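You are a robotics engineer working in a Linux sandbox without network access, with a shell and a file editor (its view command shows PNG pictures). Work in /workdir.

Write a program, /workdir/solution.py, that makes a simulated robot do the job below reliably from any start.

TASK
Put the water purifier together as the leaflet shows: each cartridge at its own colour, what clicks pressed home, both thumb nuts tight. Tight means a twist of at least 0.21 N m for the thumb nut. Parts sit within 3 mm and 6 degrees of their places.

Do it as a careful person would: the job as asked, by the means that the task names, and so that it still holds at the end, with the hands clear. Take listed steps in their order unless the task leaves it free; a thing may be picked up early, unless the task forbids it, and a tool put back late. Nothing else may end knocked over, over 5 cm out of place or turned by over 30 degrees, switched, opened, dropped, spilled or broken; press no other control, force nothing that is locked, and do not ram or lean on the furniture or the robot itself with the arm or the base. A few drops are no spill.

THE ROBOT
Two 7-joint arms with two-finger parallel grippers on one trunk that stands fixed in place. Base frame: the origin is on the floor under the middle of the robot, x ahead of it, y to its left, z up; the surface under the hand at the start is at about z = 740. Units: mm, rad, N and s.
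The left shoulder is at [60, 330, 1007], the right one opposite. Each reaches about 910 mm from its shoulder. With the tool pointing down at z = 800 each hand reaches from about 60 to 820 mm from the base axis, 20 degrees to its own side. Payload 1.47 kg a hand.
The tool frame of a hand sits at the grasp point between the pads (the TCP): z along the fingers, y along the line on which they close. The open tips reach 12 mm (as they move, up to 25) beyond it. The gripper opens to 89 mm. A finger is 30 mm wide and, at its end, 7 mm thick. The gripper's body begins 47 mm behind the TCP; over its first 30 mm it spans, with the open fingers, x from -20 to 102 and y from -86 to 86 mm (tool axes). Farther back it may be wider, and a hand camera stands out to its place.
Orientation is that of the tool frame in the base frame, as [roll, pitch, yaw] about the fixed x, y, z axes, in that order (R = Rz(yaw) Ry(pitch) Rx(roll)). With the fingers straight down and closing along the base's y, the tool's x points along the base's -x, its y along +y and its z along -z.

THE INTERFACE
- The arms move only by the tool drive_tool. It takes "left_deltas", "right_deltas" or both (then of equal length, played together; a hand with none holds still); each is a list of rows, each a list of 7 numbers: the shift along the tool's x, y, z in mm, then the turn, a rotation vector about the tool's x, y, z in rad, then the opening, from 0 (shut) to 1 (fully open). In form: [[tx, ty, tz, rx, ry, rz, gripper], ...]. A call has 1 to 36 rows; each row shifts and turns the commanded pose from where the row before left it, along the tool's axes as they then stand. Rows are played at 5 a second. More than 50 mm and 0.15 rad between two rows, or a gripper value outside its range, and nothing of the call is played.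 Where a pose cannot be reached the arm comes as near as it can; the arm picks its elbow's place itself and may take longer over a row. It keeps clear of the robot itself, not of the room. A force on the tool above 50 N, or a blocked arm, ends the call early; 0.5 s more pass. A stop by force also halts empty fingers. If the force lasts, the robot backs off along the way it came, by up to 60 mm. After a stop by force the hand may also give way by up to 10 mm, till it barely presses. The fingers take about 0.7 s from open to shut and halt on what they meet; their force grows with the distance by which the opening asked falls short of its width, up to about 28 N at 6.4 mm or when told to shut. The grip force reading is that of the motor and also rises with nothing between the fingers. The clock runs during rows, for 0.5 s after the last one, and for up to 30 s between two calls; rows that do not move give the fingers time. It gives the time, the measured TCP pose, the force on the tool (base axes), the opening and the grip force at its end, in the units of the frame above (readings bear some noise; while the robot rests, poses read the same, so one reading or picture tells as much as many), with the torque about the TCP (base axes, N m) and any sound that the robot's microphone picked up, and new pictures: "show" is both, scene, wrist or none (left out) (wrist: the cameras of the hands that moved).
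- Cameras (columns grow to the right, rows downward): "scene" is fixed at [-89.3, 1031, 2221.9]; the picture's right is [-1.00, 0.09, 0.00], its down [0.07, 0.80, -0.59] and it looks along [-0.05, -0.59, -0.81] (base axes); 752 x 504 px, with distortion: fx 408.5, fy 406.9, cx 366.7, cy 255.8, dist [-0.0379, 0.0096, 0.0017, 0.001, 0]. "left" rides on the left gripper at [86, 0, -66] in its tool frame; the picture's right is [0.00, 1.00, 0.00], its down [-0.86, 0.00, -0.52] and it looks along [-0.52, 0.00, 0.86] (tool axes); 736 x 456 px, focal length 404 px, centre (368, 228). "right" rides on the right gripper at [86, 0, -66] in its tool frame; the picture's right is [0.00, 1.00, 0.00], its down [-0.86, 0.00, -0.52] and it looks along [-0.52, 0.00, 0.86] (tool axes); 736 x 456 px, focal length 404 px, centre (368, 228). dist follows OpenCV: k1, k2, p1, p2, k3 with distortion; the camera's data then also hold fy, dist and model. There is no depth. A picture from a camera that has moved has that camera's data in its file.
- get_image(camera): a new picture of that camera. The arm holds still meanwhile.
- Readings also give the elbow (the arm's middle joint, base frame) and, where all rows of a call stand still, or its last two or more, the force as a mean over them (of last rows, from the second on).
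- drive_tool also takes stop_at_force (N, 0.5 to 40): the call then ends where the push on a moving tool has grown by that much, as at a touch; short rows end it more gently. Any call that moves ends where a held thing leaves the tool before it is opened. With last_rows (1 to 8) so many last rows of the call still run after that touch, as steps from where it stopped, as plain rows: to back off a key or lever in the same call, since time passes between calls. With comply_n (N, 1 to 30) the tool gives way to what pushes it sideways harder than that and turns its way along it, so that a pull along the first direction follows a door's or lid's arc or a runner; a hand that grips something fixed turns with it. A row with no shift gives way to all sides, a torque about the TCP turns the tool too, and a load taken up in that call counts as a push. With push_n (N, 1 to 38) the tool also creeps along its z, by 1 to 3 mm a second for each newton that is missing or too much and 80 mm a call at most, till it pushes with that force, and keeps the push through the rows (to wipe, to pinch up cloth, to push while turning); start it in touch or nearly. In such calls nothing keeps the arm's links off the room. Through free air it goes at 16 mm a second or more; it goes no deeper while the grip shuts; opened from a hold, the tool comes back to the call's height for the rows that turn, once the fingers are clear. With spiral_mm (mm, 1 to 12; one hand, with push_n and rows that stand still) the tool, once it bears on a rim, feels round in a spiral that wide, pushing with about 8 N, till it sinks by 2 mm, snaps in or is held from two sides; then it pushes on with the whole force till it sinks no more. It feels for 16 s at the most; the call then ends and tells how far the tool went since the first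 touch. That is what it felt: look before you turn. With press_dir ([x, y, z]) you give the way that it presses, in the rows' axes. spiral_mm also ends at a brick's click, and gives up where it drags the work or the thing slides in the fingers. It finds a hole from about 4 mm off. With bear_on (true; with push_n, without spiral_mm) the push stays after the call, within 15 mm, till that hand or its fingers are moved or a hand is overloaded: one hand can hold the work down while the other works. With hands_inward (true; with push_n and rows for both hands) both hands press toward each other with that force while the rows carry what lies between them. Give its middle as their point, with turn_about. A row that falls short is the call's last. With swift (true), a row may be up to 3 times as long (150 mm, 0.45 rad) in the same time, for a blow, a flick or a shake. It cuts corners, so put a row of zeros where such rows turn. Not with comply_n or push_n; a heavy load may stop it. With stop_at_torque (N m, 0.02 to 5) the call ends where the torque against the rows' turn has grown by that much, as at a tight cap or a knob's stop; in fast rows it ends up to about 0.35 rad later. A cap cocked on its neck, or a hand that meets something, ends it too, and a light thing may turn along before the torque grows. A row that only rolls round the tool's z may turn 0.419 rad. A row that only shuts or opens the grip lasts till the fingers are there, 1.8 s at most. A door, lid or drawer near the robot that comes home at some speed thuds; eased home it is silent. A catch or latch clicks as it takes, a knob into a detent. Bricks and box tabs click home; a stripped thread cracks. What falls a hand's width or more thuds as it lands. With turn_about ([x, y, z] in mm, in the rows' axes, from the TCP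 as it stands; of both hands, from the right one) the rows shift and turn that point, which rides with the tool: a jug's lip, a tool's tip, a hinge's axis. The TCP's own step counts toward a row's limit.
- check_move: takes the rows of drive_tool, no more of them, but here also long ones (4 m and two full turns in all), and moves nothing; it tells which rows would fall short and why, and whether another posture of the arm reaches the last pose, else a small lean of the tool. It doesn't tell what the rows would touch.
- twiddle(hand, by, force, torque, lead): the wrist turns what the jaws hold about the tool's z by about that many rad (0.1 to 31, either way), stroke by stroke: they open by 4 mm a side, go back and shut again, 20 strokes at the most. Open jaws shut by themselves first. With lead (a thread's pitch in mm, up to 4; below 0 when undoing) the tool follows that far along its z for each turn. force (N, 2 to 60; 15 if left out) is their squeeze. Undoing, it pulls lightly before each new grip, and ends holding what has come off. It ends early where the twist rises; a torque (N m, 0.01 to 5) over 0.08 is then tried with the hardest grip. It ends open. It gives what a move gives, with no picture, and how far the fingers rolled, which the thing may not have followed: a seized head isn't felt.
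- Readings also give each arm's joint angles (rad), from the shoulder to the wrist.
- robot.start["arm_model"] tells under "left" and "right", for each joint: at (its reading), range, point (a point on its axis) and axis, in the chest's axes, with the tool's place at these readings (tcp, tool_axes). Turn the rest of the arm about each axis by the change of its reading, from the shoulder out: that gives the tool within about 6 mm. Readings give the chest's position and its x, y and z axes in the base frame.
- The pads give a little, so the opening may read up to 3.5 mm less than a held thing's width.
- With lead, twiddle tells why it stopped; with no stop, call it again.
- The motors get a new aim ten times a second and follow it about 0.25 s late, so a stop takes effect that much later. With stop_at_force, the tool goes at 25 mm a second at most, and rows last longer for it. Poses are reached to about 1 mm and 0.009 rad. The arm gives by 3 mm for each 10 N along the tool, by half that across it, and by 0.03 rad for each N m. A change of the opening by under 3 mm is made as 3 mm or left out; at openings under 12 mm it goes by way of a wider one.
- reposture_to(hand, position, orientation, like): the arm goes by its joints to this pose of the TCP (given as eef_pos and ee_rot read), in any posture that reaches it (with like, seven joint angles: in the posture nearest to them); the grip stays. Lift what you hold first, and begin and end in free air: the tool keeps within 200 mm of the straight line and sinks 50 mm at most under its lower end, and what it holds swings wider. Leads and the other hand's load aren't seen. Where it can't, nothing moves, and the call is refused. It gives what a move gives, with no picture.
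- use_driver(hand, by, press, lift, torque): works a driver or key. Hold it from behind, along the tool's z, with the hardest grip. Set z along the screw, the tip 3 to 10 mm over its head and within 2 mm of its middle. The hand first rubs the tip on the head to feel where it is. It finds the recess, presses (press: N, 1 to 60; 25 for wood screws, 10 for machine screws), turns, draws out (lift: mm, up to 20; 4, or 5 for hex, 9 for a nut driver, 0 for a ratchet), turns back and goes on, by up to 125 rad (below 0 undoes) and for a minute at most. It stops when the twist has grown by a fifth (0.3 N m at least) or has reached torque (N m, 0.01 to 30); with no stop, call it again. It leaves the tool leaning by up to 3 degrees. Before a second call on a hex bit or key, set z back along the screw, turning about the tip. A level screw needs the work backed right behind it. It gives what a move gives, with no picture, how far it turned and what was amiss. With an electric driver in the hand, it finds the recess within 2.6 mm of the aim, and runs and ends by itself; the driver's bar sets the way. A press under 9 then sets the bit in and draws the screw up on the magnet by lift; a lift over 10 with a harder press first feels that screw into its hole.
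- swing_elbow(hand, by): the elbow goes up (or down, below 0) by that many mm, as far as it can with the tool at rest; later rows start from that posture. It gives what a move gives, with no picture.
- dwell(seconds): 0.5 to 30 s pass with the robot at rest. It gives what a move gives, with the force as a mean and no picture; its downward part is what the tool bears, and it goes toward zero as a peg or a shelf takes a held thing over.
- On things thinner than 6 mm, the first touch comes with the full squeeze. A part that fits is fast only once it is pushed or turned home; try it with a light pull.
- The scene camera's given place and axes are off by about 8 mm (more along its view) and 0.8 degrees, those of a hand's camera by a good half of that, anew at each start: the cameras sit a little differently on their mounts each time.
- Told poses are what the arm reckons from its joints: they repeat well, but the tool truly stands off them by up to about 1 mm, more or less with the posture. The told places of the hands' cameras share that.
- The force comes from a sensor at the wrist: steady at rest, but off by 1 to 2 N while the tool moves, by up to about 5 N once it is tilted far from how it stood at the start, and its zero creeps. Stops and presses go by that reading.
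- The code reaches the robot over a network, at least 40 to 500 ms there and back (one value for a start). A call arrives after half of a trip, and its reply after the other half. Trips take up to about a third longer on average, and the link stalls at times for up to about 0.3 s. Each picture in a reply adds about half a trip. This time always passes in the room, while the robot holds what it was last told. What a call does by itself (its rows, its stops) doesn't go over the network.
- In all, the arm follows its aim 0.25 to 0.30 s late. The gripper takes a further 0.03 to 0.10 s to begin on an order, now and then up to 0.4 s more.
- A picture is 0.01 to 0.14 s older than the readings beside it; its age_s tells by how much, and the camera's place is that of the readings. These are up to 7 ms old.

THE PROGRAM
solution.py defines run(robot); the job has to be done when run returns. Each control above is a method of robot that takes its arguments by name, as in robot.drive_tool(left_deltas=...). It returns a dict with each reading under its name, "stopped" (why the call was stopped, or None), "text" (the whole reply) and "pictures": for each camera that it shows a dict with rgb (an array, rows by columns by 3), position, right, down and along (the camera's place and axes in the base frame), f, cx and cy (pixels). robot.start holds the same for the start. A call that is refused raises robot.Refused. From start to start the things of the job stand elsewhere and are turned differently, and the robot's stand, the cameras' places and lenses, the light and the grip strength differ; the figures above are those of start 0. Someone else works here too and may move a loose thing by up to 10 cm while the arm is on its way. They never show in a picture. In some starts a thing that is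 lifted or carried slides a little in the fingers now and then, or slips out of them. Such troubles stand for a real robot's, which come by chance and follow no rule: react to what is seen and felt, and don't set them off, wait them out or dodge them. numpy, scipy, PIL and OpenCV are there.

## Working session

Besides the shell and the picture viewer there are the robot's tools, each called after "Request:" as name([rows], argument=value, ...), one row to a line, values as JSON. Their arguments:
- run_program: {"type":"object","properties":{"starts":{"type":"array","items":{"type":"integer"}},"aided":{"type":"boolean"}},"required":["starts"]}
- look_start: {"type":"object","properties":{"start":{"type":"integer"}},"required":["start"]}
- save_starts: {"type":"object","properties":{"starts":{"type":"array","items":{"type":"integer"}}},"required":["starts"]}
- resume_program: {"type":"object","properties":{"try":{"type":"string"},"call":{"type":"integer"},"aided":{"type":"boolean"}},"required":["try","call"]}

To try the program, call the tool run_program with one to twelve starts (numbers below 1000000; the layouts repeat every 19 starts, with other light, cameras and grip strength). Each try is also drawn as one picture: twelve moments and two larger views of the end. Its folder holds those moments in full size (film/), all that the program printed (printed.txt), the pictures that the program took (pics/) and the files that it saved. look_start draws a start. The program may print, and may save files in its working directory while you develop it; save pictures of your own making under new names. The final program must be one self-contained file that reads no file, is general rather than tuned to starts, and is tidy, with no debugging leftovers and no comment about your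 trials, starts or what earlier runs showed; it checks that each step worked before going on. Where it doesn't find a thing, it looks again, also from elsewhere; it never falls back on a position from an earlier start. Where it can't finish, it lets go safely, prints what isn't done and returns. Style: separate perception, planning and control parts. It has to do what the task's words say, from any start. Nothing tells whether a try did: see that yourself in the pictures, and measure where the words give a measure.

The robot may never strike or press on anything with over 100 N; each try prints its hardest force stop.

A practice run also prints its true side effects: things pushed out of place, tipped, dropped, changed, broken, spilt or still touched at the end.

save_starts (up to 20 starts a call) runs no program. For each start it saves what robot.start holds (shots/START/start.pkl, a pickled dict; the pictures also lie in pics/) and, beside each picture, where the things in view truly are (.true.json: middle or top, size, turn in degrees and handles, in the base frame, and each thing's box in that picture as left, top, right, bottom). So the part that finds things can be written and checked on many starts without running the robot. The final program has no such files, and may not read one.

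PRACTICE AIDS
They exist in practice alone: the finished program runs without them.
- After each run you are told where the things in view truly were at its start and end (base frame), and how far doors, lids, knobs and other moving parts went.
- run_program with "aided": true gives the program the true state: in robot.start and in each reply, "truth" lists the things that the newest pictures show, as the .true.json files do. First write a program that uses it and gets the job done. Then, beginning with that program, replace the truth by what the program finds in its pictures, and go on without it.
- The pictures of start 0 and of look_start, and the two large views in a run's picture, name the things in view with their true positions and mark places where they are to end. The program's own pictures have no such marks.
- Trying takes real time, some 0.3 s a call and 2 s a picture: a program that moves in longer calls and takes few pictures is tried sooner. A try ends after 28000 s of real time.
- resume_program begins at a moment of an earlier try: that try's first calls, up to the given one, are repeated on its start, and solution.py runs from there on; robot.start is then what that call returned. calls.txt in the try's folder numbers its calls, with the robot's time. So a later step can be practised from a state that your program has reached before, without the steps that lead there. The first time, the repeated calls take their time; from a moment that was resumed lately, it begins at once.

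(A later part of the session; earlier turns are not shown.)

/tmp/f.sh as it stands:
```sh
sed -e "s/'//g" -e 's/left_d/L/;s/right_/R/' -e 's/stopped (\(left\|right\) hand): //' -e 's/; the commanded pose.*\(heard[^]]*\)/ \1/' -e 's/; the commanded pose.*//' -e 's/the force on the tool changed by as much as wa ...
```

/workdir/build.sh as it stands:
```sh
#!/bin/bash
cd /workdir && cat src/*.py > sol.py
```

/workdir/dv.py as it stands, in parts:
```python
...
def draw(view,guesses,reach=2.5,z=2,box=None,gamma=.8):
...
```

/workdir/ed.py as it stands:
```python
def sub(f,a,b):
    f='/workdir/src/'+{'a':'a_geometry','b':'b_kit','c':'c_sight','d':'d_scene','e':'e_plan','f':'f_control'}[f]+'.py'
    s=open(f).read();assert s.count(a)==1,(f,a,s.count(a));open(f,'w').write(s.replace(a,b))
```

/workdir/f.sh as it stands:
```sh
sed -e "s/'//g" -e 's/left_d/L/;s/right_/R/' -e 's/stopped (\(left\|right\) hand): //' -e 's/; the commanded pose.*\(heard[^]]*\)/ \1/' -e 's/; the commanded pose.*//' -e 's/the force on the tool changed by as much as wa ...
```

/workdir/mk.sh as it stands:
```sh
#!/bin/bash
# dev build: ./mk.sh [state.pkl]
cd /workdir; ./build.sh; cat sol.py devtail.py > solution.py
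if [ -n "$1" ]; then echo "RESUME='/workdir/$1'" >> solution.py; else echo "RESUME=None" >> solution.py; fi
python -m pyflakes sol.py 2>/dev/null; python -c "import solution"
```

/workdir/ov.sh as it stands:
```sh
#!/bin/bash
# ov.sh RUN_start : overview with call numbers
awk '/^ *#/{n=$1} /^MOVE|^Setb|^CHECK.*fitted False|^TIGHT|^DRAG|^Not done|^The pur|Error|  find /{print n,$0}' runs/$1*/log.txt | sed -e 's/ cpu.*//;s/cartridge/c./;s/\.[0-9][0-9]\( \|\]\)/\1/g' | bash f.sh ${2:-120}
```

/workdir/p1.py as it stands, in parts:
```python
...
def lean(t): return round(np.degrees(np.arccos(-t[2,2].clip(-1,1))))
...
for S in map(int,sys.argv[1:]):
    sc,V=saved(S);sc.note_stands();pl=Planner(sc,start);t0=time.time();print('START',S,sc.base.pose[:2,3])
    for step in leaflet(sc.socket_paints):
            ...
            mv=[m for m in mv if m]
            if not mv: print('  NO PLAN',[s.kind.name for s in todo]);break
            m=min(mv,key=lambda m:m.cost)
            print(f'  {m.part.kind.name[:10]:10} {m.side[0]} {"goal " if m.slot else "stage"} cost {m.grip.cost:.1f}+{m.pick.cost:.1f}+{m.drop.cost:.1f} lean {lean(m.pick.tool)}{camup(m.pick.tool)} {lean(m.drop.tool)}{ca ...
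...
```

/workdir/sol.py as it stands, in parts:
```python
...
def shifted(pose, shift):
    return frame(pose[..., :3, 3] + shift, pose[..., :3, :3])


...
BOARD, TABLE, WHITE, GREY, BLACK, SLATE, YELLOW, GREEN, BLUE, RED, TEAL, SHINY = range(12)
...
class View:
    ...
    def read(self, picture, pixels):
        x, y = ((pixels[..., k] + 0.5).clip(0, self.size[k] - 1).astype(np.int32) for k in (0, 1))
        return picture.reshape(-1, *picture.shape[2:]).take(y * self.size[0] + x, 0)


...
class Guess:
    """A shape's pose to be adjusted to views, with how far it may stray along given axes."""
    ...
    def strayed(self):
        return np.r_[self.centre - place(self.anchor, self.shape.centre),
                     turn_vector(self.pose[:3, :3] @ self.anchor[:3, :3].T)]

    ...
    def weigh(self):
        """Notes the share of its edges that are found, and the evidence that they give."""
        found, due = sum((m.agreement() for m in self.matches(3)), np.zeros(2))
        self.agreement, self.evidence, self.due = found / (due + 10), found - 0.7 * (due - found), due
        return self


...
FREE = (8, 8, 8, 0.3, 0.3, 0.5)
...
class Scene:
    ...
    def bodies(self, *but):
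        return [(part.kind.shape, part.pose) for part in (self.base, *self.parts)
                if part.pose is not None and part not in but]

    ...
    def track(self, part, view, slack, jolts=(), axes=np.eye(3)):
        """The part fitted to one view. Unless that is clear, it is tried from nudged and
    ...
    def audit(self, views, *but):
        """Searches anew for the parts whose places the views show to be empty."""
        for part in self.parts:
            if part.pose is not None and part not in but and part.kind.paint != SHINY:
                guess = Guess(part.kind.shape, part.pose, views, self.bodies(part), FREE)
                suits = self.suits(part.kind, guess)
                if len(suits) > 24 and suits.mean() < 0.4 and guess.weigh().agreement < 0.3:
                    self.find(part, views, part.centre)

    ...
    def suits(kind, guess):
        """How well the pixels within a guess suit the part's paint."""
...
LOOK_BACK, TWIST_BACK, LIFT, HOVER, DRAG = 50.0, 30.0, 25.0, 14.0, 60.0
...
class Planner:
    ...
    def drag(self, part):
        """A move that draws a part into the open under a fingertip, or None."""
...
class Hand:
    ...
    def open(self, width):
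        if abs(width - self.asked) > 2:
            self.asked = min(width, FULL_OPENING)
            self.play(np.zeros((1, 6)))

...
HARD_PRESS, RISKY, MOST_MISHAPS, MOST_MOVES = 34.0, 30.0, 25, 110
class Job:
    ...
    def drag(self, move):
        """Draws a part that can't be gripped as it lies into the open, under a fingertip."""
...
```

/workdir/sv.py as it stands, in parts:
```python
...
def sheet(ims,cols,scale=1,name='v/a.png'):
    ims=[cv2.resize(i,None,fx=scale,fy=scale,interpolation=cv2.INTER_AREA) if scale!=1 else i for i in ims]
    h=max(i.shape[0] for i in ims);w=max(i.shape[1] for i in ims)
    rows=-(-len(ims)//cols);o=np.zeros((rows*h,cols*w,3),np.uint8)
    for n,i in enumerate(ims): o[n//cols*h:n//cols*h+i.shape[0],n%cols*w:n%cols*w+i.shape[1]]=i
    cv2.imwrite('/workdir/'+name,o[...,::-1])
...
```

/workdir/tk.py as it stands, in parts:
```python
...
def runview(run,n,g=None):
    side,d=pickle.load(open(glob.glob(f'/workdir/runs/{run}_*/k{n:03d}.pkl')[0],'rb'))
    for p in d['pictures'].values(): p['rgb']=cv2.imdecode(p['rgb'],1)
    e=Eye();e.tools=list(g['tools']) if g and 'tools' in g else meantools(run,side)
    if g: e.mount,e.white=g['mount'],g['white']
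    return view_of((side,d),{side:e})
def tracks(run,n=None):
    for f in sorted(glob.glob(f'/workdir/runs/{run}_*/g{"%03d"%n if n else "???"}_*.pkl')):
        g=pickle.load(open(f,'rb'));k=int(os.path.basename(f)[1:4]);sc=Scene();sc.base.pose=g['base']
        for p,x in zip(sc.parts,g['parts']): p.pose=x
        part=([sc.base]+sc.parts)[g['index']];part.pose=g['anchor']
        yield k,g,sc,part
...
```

```bash
cd /workdir; grep -v route runs/028_*/log.txt | grep "track\|CHECK\|heard" | bash f.sh 150; cat > t23.py <<'E'
from tk import *
run=sys.argv[1];ims=[]
_,g,sc,_=list(tracks(run))[-1]
for k in map(int,sys.argv[2:]):
    G=list(tracks(run,k))[0][1];v=runview(run,k,G);L=[]
    for p in sc.parts:
        q=sc.track(p,v,(1,1,3,.03,.03,.02));L.append(q);s=sc.suits(p.kind,q)
        print(k,p.kind.name[:8],round(q.agreement,2),round(q.due),len(s),round(s.mean(),2),q.strayed()[:3])
    ims.append(cv2.resize(draw(v,L,reach=3),None,fx=.5,fy=.5,interpolation=cv2.INTER_AREA))
sheet(ims,2)
E
ls runs/028_*/k*; python t23.py 028 $(ls runs/028_*/k* | tail -2 | sed 's/.*k\([0-9]*\).pkl/\1/')
```

```text
 track spout agree 0.91 due 672 shift [0.42 1.3 0.01] turn [-0.65 -0.04 0.99] at [ 605.66 -249.65 801.69]
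 track spout agree 0.92 due 208 shift [-0.4 -0.08 -0.13] turn [ 0.07 2.84 -0.18] at [ 605.91 -249.24 826.71]
 track spout agree 0.92 due 205 shift [-0.08 -0.13 0.12] turn [-0.12 -0.16 -0.05] at [563.37 -22.93 842.57]
 track base agree 0.96 due 2213 shift [-0.05 0.21 -0.21] turn [ 0. -0.04 0.1 ] at [607.82 65.04 823.36]
 #429 t849.5 drive {R: 24x[0.1,-0,1.96,0,0,0,0],stop_a: 30,comply: 3} -> [562.6,-55.6,826.7] F [0.1,1,0.8] Tz 0 w 10 q [heard: snap,"stopped in row 15
 track base agree 0.93 due 2041 shift [-0.2 -0.09 -0.01] turn [-0.03 -0.02 -0.01] at [607.62 64.95 823.35]
 track spout agree 0.94 due 668 shift [-0.07 1.02 -1.22] turn [-1.4 -0.21 0.04] at [563.14 -21.57 812.72]
CHECK spout clicked True fitted True
 track base agree 0.99 due 1299 shift [-0.34 -0.43 0.07] turn [-0.06 -0.02 0.01] at [607.28 64.52 823.42]
 track base agree 0.96 due 1111 shift [ 0.53 -0.22 -0.01] turn [-0.01 0.04 -0.05] at [607.81 64.3 823.4 ]
runs/028_start25/k417.pkl
runs/028_start25/k422.pkl
runs/028_start25/k426.pkl
runs/028_start25/k432.pkl
runs/028_start25/k437.pkl
runs/028_start25/k441.pkl
437 yellow c 0.95 257 26 0.69 [ 0.1  -0.02  0.84]
437 green ca 0.95 275 24 0.67 [0.05 0.05 0.77]
437 blue car 0.95 268 28 0.75 [ 0.24 -0.13  0.53]
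437 red cart 0.94 195 20 0.75 [-0.86 -0.27  0.36]
437 knob 0.92 170 50 0.94 [ 0.96 -0.02  2.43]
437 bar 0.92 757 32 0.91 [ 0.82 -0.02 -1.44]
437 grid 0.43 1478 50 0.1 [ 0.46 -0.27  0.19]
437 link 0.75 189 7 0.0 [0.45 0.11 0.81]
437 link 0.92 127 6 0.4 [-0.11  0.   -0.22]
437 spout 0.91 307 46 0.85 [ 0.37 -0.27  1.6 ]
437 thumb nu 0.0 0 3 0.0 [0. 0. 0.]
437 thumb nu 0.0 0 3 0.0 [0. 0. 0.]
441 yellow c 0.91 187 18 0.67 [0.45 0.06 0.3 ]
441 green ca 0.93 260 23 0.74 [ 1.34 -0.39  0.21]
441 blue car 0.92 280 21 0.48 [ 0.6   0.05 -0.26]
441 red cart 0.93 267 22 0.73 [-0.08 -1.01 -0.17]
441 knob 0.79 152 47 0.89 [ 0.93 -0.01 -1.14]
441 bar 0.91 743 25 0.24 [ 1.62 -0.03 -2.37]
441 grid 0.61 1212 37 0.05 [ 0.69 -0.66 -2.12]
441 link 0.64 125 5 0.0 [ 0.65 -0.01  1.03]
441 link 0.68 184 4 0.17 [ 0.57 -0.14  0.91]
441 spout 0.85 376 51 0.78 [-0.19 -0.43 -0.91]
441 thumb nu 0.0 0 3 0.0 [0. 0. 0.]
441 thumb nu 0.34 30 5 0.4 [ 0.05 -0.1   0.36]
```

View /workdir/v/a.png

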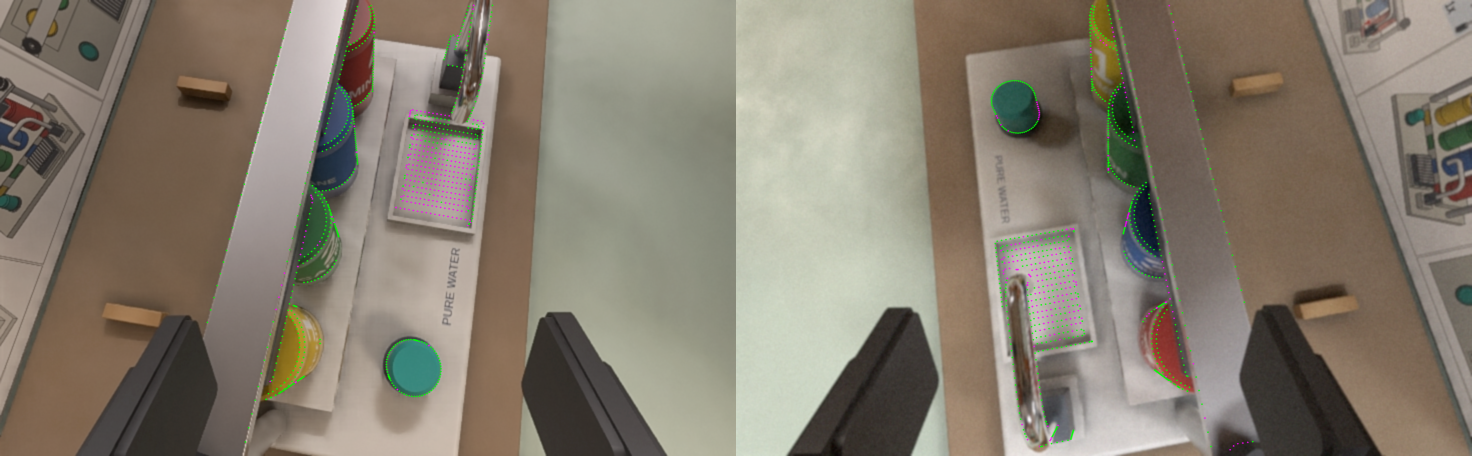

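```bash
cd /workdir; python - <<'E'
from ed import sub
sub('d','''        """Searches anew for the parts whose places the views show to be empty."""
        for part in self.parts:
            if part.pose is not None and part not in but and part.kind.paint != SHINY:
                guess = Guess(part.kind.shape, part.pose, views, self.bodies(part), FREE)
                suits = self.suits(part.kind, guess)
                if len(suits) > 24 and suits.mean() < 0.4 and guess.weigh().agreement < 0.3:
''','''        """Searches anew for the parts, unless they are fast, whose places the views show to be empty."""
        for part in self.parts:
            fast = part.slot is not None and (part.slot.clicks or part.slot.tight)
            if part.pose is not None and part not in but and part.kind.paint != SHINY and not fast:
                guess = Guess(part.kind.shape, part.pose, views, self.bodies(part), FREE)
                suits = self.suits(part.kind, guess)
                if len(suits) > 24 and suits.mean() < (0.4 if guess.weigh().agreement < 0.3 else 0.2):
''')
E
./mk.sh; sed -i 's/sc.note_stands();/[sc.note_stand(p) for p in sc.parts];/' p1.py; python - <<'E'
s=open('/workdir/p1.py').read()
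s=s.replace("""            if not mv: print('  NO PLAN',[s.kind.name for s in todo]);break
""","""            if not mv or min(m.cost for m in mv)>RISKY:
                D=[d for d in (pl.drag(p) for p in sc.parts if p.slot is None and any(s.kind is p.kind for s in todo)) if d]
                if not D: print('  NO PLAN',[s.kind.name for s in todo]);break
                d=D[0];sh=(d.drop.tool-d.pick.tool)[:3,3];print('  DRAG',d.part.kind.name,d.side,d.cost,lean(d.pick.tool),sh,round(time.time()-t,1));d.part.pose=shifted(d.part.pose,sh);continue
""")
open('/workdir/p1.py','w').write(s)
E
OMP_NUM_THREADS=1 python p1.py 26 | cut -c1-110
```

```text
START 26 [645.26 -85.02]
  yellow car l goal  cost 0.0+0.0+0.0 lean 0- 0- up 1.0  t1.7
  green cart l goal  cost 0.0+1.1+4.0 lean 45^ 45v up 1.0  t0.9
  red cartri l stage cost 2.0+0.6+6.9 lean 35^ 58v up 1.0 [360.   -80.   740.25] t0.3
  red cartri r goal  cost 0.0+0.0+0.0 lean 0- 0- up 1.0  t0.9
  DRAG blue cartridge left -6.796094841984946 0 [-42.43 -42.43   0.  ] 0.7
  blue cartr l stage cost 0.0+1.4+5.6 lean 45^ 45v up 1.0 [360.   -80.   740.25] t1.0
  blue cartr r goal  cost 0.0+0.0+0.0 lean 0- 0- up 1.0  t0.8
  link       r goal  cost 0.0+0.0+0.3 lean 10v 10v up 1.0  t0.9
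  link       r goal  cost 0.0+0.0+0.3 lean 10^ 10^ up 1.0  t0.3
  bar        r goal  cost 1.7+0.1+0.2 lean 14v 11v up 1.0  t0.3
  thumb nut  l goal  cost 0.0+0.0+0.2 lean 0- 0- up 1.0  t1.9
  thumb nut  l stage cost 0.0+0.0+4.7 lean 10v 10v up 1.0 [380.   -60.   740.25] t2.3
  thumb nut  r goal  cost 0.0+0.0+0.2 lean 0- 0- up 1.0  t0.8
  knob       r goal  cost 0.0+0.0+0.5 lean 0- 0- up 1.0  t1.8
  grid       r goal  cost 0.0+0.0+0.8 lean 10v 10v up 1.0  t0.6
  spout      r goal  cost 0.0+0.0+0.0 lean 3^ 0- up 1.0  t0.2
  total 15
```

Request:
run_program(starts=[38,39,40,41,42,45])

```text
start 38: the program ran to its end; ended at 1304 s after 599 calls; force stops 0; side effects: none; picture: runs/029_start38/film.png
truly, at the start (base frame, mm): clamp bar middle [755.0, -85.0, 764.0], turned -90.0 degrees; drip grid middle [452.0, -231.0, 756.0], turned 46.0 degrees; sediment cartridge middle [695.0, 235.0, 799.0], turned -90.0 degrees; carbon cartridge middle [604.0, 193.0, 772.0], turned 149.0 degrees; membrane cartridge middle [579.0, 293.0, 772.0], turned 129.0 degrees; mineral cartridge middle [681.0, 161.0, 772.0], turned 18.0 degrees; link piece middle [730.0, -325.0, 759.0], turned -90.0 degrees; link piece middle [738.0, -448.0, 759.0], turned -69.0 degrees; thumb nut middle [529.0, 214.0, 756.0], turned 177.0 degrees; thumb nut middle [505.0, 275.0, 756.0], turned -150.0 degrees; spout middle [605.0, -400.0, 801.0], turned -90.0 degrees; flow knob middle [808.0, -354.0, 760.0], turned -62.0 degrees; purifier base middle [608.0, -85.0, 823.0], turned -90.0 degrees; brown purifier board middle [655.0, -85.0, 751.0], turned -90.0 degrees
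truly, at the end (base frame, mm): clamp bar middle [631.0, -85.0, 874.0], turned -97.0 degrees; drip grid middle [546.0, -121.0, 771.0], turned -96.0 degrees; sediment cartridge middle [641.0, 3.0, 811.0], turned -64.0 degrees; carbon cartridge middle [634.0, -56.0, 811.0], turned 87.0 degrees; membrane cartridge middle [628.0, -116.0, 811.0], turned 116.0 degrees; mineral cartridge middle [621.0, -176.0, 812.0], turned 147.0 degrees; link piece middle [638.0, -27.0, 861.0], turned -96.0 degrees; link piece middle [624.0, -146.0, 861.0], turned 84.0 degrees; thumb nut middle [616.0, -225.0, 885.0], turned -179.0 degrees; thumb nut middle [647.0, 53.0, 885.0], turned 171.0 degrees; spout middle [542.0, -165.0, 814.0], turned -96.0 degrees; flow knob middle [562.0, 12.0, 778.0], turned -135.0 degrees
truly, parts that move: rice bin lever slides from 0 (shut) to 40 (open) mm: -0 at the start, -0 to -0 on the way, -0 at the end; hall end sliding door slides from 660 (shut) to 0 (open) mm: 0 at the start, 0 to 0 on the way, 0 at the end
DRAG bar right cost 15.4 lean 25 from [812.46 -73.64 795.92] by [-60. 
Setback: the bar would not go in
DRAG bar left cost -4.7 lean 0 from [331.04  21.1  742.53] by [  0. -6
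Setback: the bar would not go in
The purifier is put together. cpu 83

start 39: the program ran to its end; ended at 745 s after 389 calls; force stops 0; side effects: none; picture: runs/029_start39/film.png
truly, at the start (base frame, mm): clamp bar middle [755.0, -35.0, 764.0], turned -90.0 degrees; drip grid middle [442.0, -192.0, 750.0], turned 67.0 degrees; sediment cartridge middle [695.0, 285.0, 799.0], turned -90.0 degrees; carbon cartridge middle [620.0, 230.0, 772.0], turned 80.0 degrees; membrane cartridge middle [556.0, 334.0, 772.0], turned 31.0 degrees; mineral cartridge middle [695.0, 200.0, 799.0], turned -90.0 degrees; link piece middle [750.0, -307.0, 759.0], turned -173.0 degrees; link piece middle [670.0, -275.0, 759.0], turned -90.0 degrees; thumb nut middle [438.0, 132.0, 747.0], turned 175.0 degrees; spout middle [605.0, -350.0, 800.0], turned -90.0 degrees; flow knob middle [709.0, -457.0, 756.0], turned 180.0 degrees; blue shorts middle [620.0, 491.0, 777.0], its own corners (two of the hem, then the upper outer ends) [[609.0, 446.0, 745.0], [739.0, 455.0, 745.0], [738.0, 559.0, 750.0], [590.0, 585.0, 746.0]], the middle of its top edge [695.0, 512.0, 745.0], 18% lying open; washing basket middle [640.0, 498.0, 780.0], turned 0.0 degrees; purifier base middle [608.0, -35.0, 823.0], turned -90.0 degrees
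truly, at the end (base frame, mm): clamp bar middle [647.0, -35.0, 874.0], turned -90.0 degrees; drip grid middle [567.0, -81.0, 771.0], turned 90.0 degrees; sediment cartridge middle [646.0, 55.0, 811.0], turned 65.0 degrees; carbon cartridge middle [646.0, -5.0, 812.0], turned -121.0 degrees; membrane cartridge middle [646.0, -65.0, 812.0], turned 112.0 degrees; mineral cartridge middle [646.0, -125.0, 812.0], turned -61.0 degrees; link piece middle [646.0, 25.0, 861.0], turned -90.0 degrees; link piece middle [646.0, -95.0, 861.0], turned 91.0 degrees; thumb nut middle [646.0, -175.0, 885.0], turned 64.0 degrees; spout middle [566.0, -123.0, 814.0], turned -90.0 degrees; flow knob middle [566.0, 55.0, 778.0], turned -91.0 degrees
truly, parts that move: rice bin lever slides from 0 (shut) to 40 (open) mm: -0 at the start, -0 to -0 on the way, -0 at the end; hall end sliding door slides from 660 (shut) to 0 (open) mm: 0 at the start, 0 to 0 on the way, 0 at the end
The purifier is put together. cpu 51

start 40: the program ran to its end; ended at 889 s after 463 calls; force stops 0; side effects: none; picture: runs/029_start40/film.png
truly, at the start (base frame, mm): clamp bar middle [755.0, -85.0, 764.0], turned -90.0 degrees; drip grid middle [488.0, -404.0, 759.0], turned 120.0 degrees; sediment cartridge middle [682.0, 258.0, 772.0], turned 25.0 degrees; carbon cartridge middle [558.0, 152.0, 772.0], turned 14.0 degrees; membrane cartridge middle [546.0, 268.0, 772.0], turned -70.0 degrees; mineral cartridge middle [636.0, 141.0, 772.0], turned -92.0 degrees; link piece middle [647.0, -426.0, 759.0], turned 102.0 degrees; link piece middle [742.0, -358.0, 759.0], turned -111.0 degrees; thumb nut middle [497.0, 208.0, 756.0], turned -147.0 degrees; thumb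 nut middle [478.0, 266.0, 752.0], turned -106.0 degrees; spout middle [605.0, -400.0, 801.0], turned -90.0 degrees; flow knob middle [818.0, -357.0, 760.0], turned 25.0 degrees; purifier base middle [608.0, -85.0, 823.0], turned -90.0 degrees; brown purifier board middle [655.0, -85.0, 751.0], turned -90.0 degrees
truly, at the end (base frame, mm): clamp bar middle [646.0, -85.0, 874.0], turned 90.0 degrees; drip grid middle [567.0, -130.0, 771.0], turned -90.0 degrees; sediment cartridge middle [646.0, 5.0, 811.0], turned -32.0 degrees; carbon cartridge middle [646.0, -55.0, 811.0], turned 146.0 degrees; membrane cartridge middle [646.0, -115.0, 811.0], turned 74.0 degrees; mineral cartridge middle [646.0, -175.0, 812.0], turned -51.0 degrees; link piece middle [646.0, -25.0, 861.0], turned 90.0 degrees; link piece middle [646.0, -145.0, 861.0], turned -90.0 degrees; thumb nut middle [646.0, 55.0, 885.0], turned 62.0 degrees; thumb nut middle [646.0, -225.0, 885.0], turned -147.0 degrees; spout middle [566.0, -173.0, 814.0], turned -90.0 degrees; flow knob middle [566.0, 5.0, 778.0], turned 3.0 degrees
truly, parts that move: rice bin lever slides from 0 (shut) to 40 (open) mm: -0 at the start, -0 to -0 on the way, -0 at the end; hall end sliding door slides from 660 (shut) to 0 (open) mm: 0 at the start, 0 to 0 on the way, 0 at the end
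Setback: the left hand fell short by 15 mm
Setback: the fingers did not close on the bar
Setback: the fingers did not close on the bar
Setback: stopped (right hand): the held thing left the tool; the comma
The purifier is put together. cpu 73

start 41: the program ran to its end; ended at 1557 s after 648 calls; force stops 0; side effects: none; picture: runs/029_start41/film.png
truly, at the start (base frame, mm): clamp bar middle [755.0, -35.0, 764.0], turned -90.0 degrees; drip grid middle [469.0, -345.0, 757.0], turned 76.0 degrees; sediment cartridge middle [656.0, 343.0, 772.0], turned -115.0 degrees; carbon cartridge middle [642.0, 206.0, 772.0], turned -19.0 degrees; membrane cartridge middle [565.0, 335.0, 772.0], turned -60.0 degrees; mineral cartridge middle [695.0, 200.0, 799.0], turned -90.0 degrees; link piece middle [694.0, -405.0, 759.0], turned -11.0 degrees; link piece middle [721.0, -286.0, 759.0], turned 93.0 degrees; thumb nut middle [469.0, 157.0, 747.0], turned 7.0 degrees; thumb nut middle [344.0, 149.0, 747.0], turned -107.0 degrees; spout middle [605.0, -350.0, 800.0], turned -90.0 degrees; flow knob middle [803.0, -361.0, 760.0], turned -1.0 degrees; purifier base middle [608.0, -35.0, 823.0], turned -90.0 degrees; brown purifier board middle [655.0, -35.0, 751.0], turned -90.0 degrees
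truly, at the end (base frame, mm): clamp bar middle [755.0, -35.0, 764.0], turned -90.0 degrees; drip grid middle [468.0, -345.0, 756.0], turned 77.0 degrees; sediment cartridge middle [655.0, 340.0, 772.0], turned -116.0 degrees; carbon cartridge middle [661.0, -27.0, 802.0], turned 6.0 degrees; membrane cartridge middle [403.0, -136.0, 763.0], turned -143.0 degrees; mineral cartridge middle [645.0, -125.0, 812.0], turned 117.0 degrees; link piece middle [694.0, -405.0, 759.0], turned -11.0 degrees; thumb nut middle [469.0, 157.0, 747.0], turned 7.0 degrees; thumb nut middle [344.0, 149.0, 747.0], turned -107.0 degrees; flow knob middle [803.0, -361.0, 760.0], turned -1.0 degrees
truly, parts that move: rice bin lever slides from 0 (shut) to 40 (open) mm: -0 at the start, -0 to -0 on the way, -0 at the end
Setback: the right hand fell short by 31 mm
Setback: the right hand fell short by 31 mm
Setback: the right hand fell short by 30 mm
Setback: the right hand fell short by 31 mm
Not done: fit the yellow cartridge, fit the blue cartridge, fit the li cpu 89

start 42: the program ran to its end; ended at 1241 s after 536 calls; force stops 0; side effects: none; picture: runs/029_start42/film.png
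truly, at the start (base frame, mm): clamp bar middle [805.0, -35.0, 764.0], turned -90.0 degrees; drip grid middle [554.0, -383.0, 759.0], turned 66.0 degrees; sediment cartridge middle [719.0, 304.0, 772.0], turned -117.0 degrees; carbon cartridge middle [622.0, 205.0, 772.0], turned 23.0 degrees; membrane cartridge middle [655.0, 285.0, 799.0], turned -90.0 degrees; mineral cartridge middle [693.0, 212.0, 772.0], turned 40.0 degrees; link piece middle [747.0, -271.0, 759.0], turned 76.0 degrees; link piece middle [863.0, -352.0, 759.0], turned 147.0 degrees; thumb nut middle [431.0, 126.0, 747.0], turned -135.0 degrees; thumb nut middle [528.0, 241.0, 753.0], turned -47.0 degrees; spout middle [655.0, -350.0, 800.0], turned -90.0 degrees; flow knob middle [776.0, -436.0, 760.0], turned -91.0 degrees; purifier base middle [658.0, -35.0, 823.0], turned -90.0 degrees; brown purifier board middle [705.0, -35.0, 751.0], turned -90.0 degrees
truly, at the end (base frame, mm): clamp bar middle [694.0, -36.0, 874.0], turned -90.0 degrees; drip grid middle [614.0, -80.0, 771.0], turned -91.0 degrees; sediment cartridge middle [695.0, 53.0, 812.0], turned -128.0 degrees; carbon cartridge middle [694.0, -6.0, 812.0], turned 123.0 degrees; membrane cartridge middle [694.0, -66.0, 812.0], turned 36.0 degrees; mineral cartridge middle [693.0, -126.0, 812.0], turned -20.0 degrees; link piece middle [694.0, -96.0, 861.0], turned 90.0 degrees; link piece middle [695.0, 24.0, 861.0], turned -90.0 degrees; thumb nut middle [693.0, -176.0, 885.0], turned -79.0 degrees; thumb nut middle [695.0, 104.0, 885.0], turned 27.0 degrees; spout middle [613.0, -123.0, 814.0], turned -91.0 degrees; flow knob middle [615.0, 54.0, 778.0], turned -34.0 degrees
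truly, parts that move: hall end sliding door slides from 660 (shut) to 0 (open) mm: 0 at the start, 0 to 0 on the way, 0 at the end
Setback: the fingers did not close on the bar
Setback: the fingers did not close on the bar
DRAG bar left cost 19.6 lean 45 from [815.32  12.35 803.89] by [-22.96
DRAG bar right cost 8.4 lean 25 from [ 805.47 -134.42  763.31] by [-22
The purifier is put together. cpu 96

start 45: the program ran to its end; ended at 1677 s after 885 calls; force stops 0; side effects: none; picture: runs/029_start45/film.png
truly, at the start (base frame, mm): clamp bar middle [755.0, -85.0, 764.0], turned -90.0 degrees; drip grid middle [493.0, -328.0, 759.0], turned -141.0 degrees; sediment cartridge middle [695.0, 235.0, 799.0], turned -90.0 degrees; carbon cartridge middle [553.0, 172.0, 772.0], turned -49.0 degrees; membrane cartridge middle [603.0, 306.0, 772.0], turned 85.0 degrees; mineral cartridge middle [631.0, 232.0, 772.0], turned 34.0 degrees; link piece middle [730.0, -325.0, 759.0], turned -90.0 degrees; link piece middle [778.0, -419.0, 759.0], turned -26.0 degrees; thumb nut middle [389.0, 163.0, 747.0], turned -137.0 degrees; thumb nut middle [363.0, 272.0, 747.0], turned -106.0 degrees; spout middle [605.0, -400.0, 800.0], turned -90.0 degrees; flow knob middle [706.0, -485.0, 760.0], turned -11.0 degrees; purifier base middle [608.0, -85.0, 823.0], turned -90.0 degrees; brown purifier board middle [655.0, -85.0, 751.0], turned -90.0 degrees; blue shorts middle [620.0, 441.0, 777.0], its own corners (two of the hem, then the upper outer ends) [[609.0, 396.0, 745.0], [739.0, 405.0, 745.0], [738.0, 509.0, 750.0], [589.0, 535.0, 746.0]], the middle of its top edge [695.0, 462.0, 745.0], 18% lying open; washing basket middle [640.0, 448.0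, 780.0], turned 0.0 degrees
truly, at the end (base frame, mm): clamp bar middle [646.0, -84.0, 874.0], turned -90.0 degrees; drip grid middle [565.0, -129.0, 771.0], turned -90.0 degrees; sediment cartridge middle [646.0, 5.0, 811.0], turned 106.0 degrees; carbon cartridge middle [646.0, -55.0, 811.0], turned -120.0 degrees; membrane cartridge middle [646.0, -115.0, 811.0], turned -2.0 degrees; mineral cartridge middle [646.0, -175.0, 811.0], turned -157.0 degrees; link piece middle [646.0, -145.0, 861.0], turned -90.0 degrees; link piece middle [646.0, -25.0, 861.0], turned 90.0 degrees; thumb nut middle [646.0, 55.0, 885.0], turned -144.0 degrees; spout middle [566.0, -173.0, 814.0], turned -90.0 degrees; flow knob middle [566.0, 5.0, 778.0], turned 95.0 degrees
truly, parts that move: rice bin lever slides from 0 (shut) to 40 (open) mm: -0 at the start, -0 to -0 on the way, -0 at the end; hall end sliding door slides from 660 (shut) to 0 (open) mm: 0 at the start, 0 to 0 on the way, 0 at the end
Setback: a finger met something on its way to the blue cartridge
Setback: a finger met something on its way to the blue cartridge
Setback: stopped in row 5 (right hand): the held thing left the tool; 
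Setback: stopped in row 1 (left hand): the held thing left the tool; t
The purifier is put together. cpu 129
```

```bash
cd /workdir; cp sol.py bak/sol_029.py; ./ov.sh 029_start41 | head -42
```

```text
#26 find yellow c. True [656 342 771] up [1. 0.1 0. ] agree 0.79
#26 find green c. True [641 205 771.6 ] up [ 1. -0 -0. ] agree 0.82
#26 find blue c. True [565 335 771] up [ 1. -0 -0. ] agree 0.86
#26 find red c. True [694 199.6 799] up [-0. -0. 1.] agree 0.95
#26 find knob True [ 801 -361 759] up [ 0. -0. 1.] agree 0.97
#26 find bar True [754 -35 763.4 ] up [ 0. -0. 1.] agree 1.00
#26 find grid True [ 467 -348 754] up [-0 -0 0] agree 0.82
#26 find link True [ 719 -286 758] up [-0. -0. 1.] agree 0.93
#26 find link True [ 693 -405 758] up [-0. 0. 1.] agree 0.84
#26 find spout True [ 603 -350 800] up [ 0. -0 1. ] agree 0.82
#26 find thumb nut True [468 157 747] up [-0. -0. 1.] agree 0.97
#26 find thumb nut True [342 149 747] up [-0. 0. 1.] agree 0.96
#26 MOVE red c. left goal cost 0+0.2+0.6 lean 20 20 from [694 199.6 799] to [ 644 -125 760]
#45 MOVE green c. left goal cost 0+1.1+2.8 lean 45 45 from [641 205 771.6 ] to [645 -5 760]
#67 CHECK green c. clicked False fitted False
#67 MOVE green c. left goal cost 0+0+0 lean 3 0 from [647 -3 813] to [645.1 -4 760]
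#72 find green c. True [647 -3 812] up [-0 -0 1. ] agree 0.75
#72 MOVE green c. left goal cost 0+0+0 lean 7 7 from [647 -3 812] to [645 -5 762]
#84 MOVE blue c. left stage cost 2.7+1.9+8.9 lean 35 58 from [565 335 771] to [360. -80. 746]
#102 MOVE blue c. right goal cost 0+0+0 lean 1 0 from [358 -79 795] to [644 -65 761]
#107 find blue c. True [357 -79 790] up [0. 0. 1.] agree 0.97
#107 MOVE blue c. right goal cost 0+0+0 lean 0 0 from [357 -79 790] to [644 -65 761]
#116 Setback: the right hand fell short by 31 mm
#127 find blue c. True [358 -79 789] up [ 0. -0. 1.] agree 0.98
#127 MOVE blue c. right goal cost 0+0+0 lean 0 0 from [358 -79 789] to [644 -65 761]
#137 Setback: the right hand fell short by 31 mm
#148 find blue c. True [358 -78 790] up [-0. -0. 1.] agree 0.99
#148 MOVE blue c. right goal cost 0+0+0 lean 0 0 from [358 -78 790] to [644 -65 761]
#158 Setback: the right hand fell short by 31 mm
#169 find blue c. True [358 -78 789] up [-0. -0. 1.] agree 0.98
#169 MOVE blue c. right goal cost 0+0+0 lean 0 0 from [358 -78 789] to [644 -65 761]
#179 Setback: the right hand fell short by 31 mm
#190 find blue c. True [358 -78 789.9 ] up [ 0. -0. 1.] agree 0.99
#190 MOVE blue c. right goal cost 0+0+0 lean 0 0 from [358 -78 789.9 ] to [644 -65 761]
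#200 Setback: the right hand fell short by 31 mm
#211 find blue c. True [358 -78 789] up [0. 0. 1.] agree 0.99
#211 MOVE blue c. right goal cost 0+0+0 lean 0 0 from [358 -78 789] to [644 -65 761]
#221 Setback: the right hand fell short by 31 mm
#232 find blue c. True [358 -79.5 790] up [-0. -0. 1.] agree 0.99
#232 MOVE blue c. right goal cost 0+0+0 lean 0 0 from [358 -79.5 790] to [644 -65 761]
#242 Setback: the right hand fell short by 31 mm
#253 find blue c. True [359 -79 789] up [0. 0. 1.] agree 0.99
```

```bash
cd /workdir; ls; ls runs | tail -12; cat lg.sh ov.sh f.sh; wc -l src/*
```

```text
__pycache__
ba0.py
ba1.npy
ba1.py
ba2.py
bak
build.sh
c6.pkl
c6.py
cal.pkl
data
devlib.py
devtail.py
dv.py
ed.py
f.sh
fb.py
fs.py
kin.py
lg.sh
mk.sh
mont.py
o1.txt
o2.txt
ov.sh
p1.py
pics
pr.sh
prof
rect.py
runs
sc
shots
show.py
sol.py
solution.py
src
start0
survey_script.py
sv.py
t1.py
t10.py
t11.py
t12.py
t13.py
t14.py
t15.py
t16.py
t17.py
t18.py
t19.py
t2.py
t20.py
t21.py
t22.py
t23.py
t3.py
t4.py
t5.py
t6.py
t7.py
t8.py
t9.py
tab.py
tk.py
tri.py
v
023_start25
024_start25
025_start25
026_start25
027_start25
028_start25
029_start38
029_start39
029_start40
029_start41
029_start42
029_start45
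#!/bin/bash
# lg.sh RUN from to
awk -v a=$2 -v b=$3 '{ if ($1 ~ /^#/) n=substr($1,2)+0; if (n>=a && n<=b) print }' runs/$1_*/log.txt | sed -e "s/'//g" -e 's/left_d/L/;s/right_/R/' -e 's/stopped (\(left\|right\) hand): //' -e 's/; the commanded pose is now the measured one//' -e 's/the force on the tool changed by as much as was asked/FORCE/' -e 's/ q  \[\]//;s/ \[\]$//' -e 's/\.0\b//g' -e 's/, /,/g' | cut -c1-${4:-210}
#!/bin/bash
# ov.sh RUN_start : overview with call numbers
awk '/^ *#/{n=$1} /^MOVE|^Setb|^CHECK.*fitted False|^TIGHT|^DRAG|^Not done|^The pur|Error|  find /{print n,$0}' runs/$1*/log.txt | sed -e 's/ cpu.*//;s/cartridge/c./;s/\.[0-9][0-9]\( \|\]\)/\1/g' | bash f.sh ${2:-120}
sed -e "s/'//g" -e 's/left_d/L/;s/right_/R/' -e 's/stopped (\(left\|right\) hand): //' -e 's/; the commanded pose.*\(heard[^]]*\)/ \1/' -e 's/; the commanded pose.*//' -e 's/the force on the tool changed by as much as was asked/FORCE/' -e 's/ q  \[\]//;s/ \[\]$//' -e 's/\.0\b//g' -e 's/, /,/g' -e 's/ (\(left\|right\) hand)//' | sed -e "s/array//g" -e "s/  */ /g" | cut -c1-${1:-200}
   211 src/a_geometry.py
   182 src/b_kit.py
   245 src/c_sight.py
   447 src/d_scene.py
   485 src/e_plan.py
   639 src/f_control.py
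  2209 total
```

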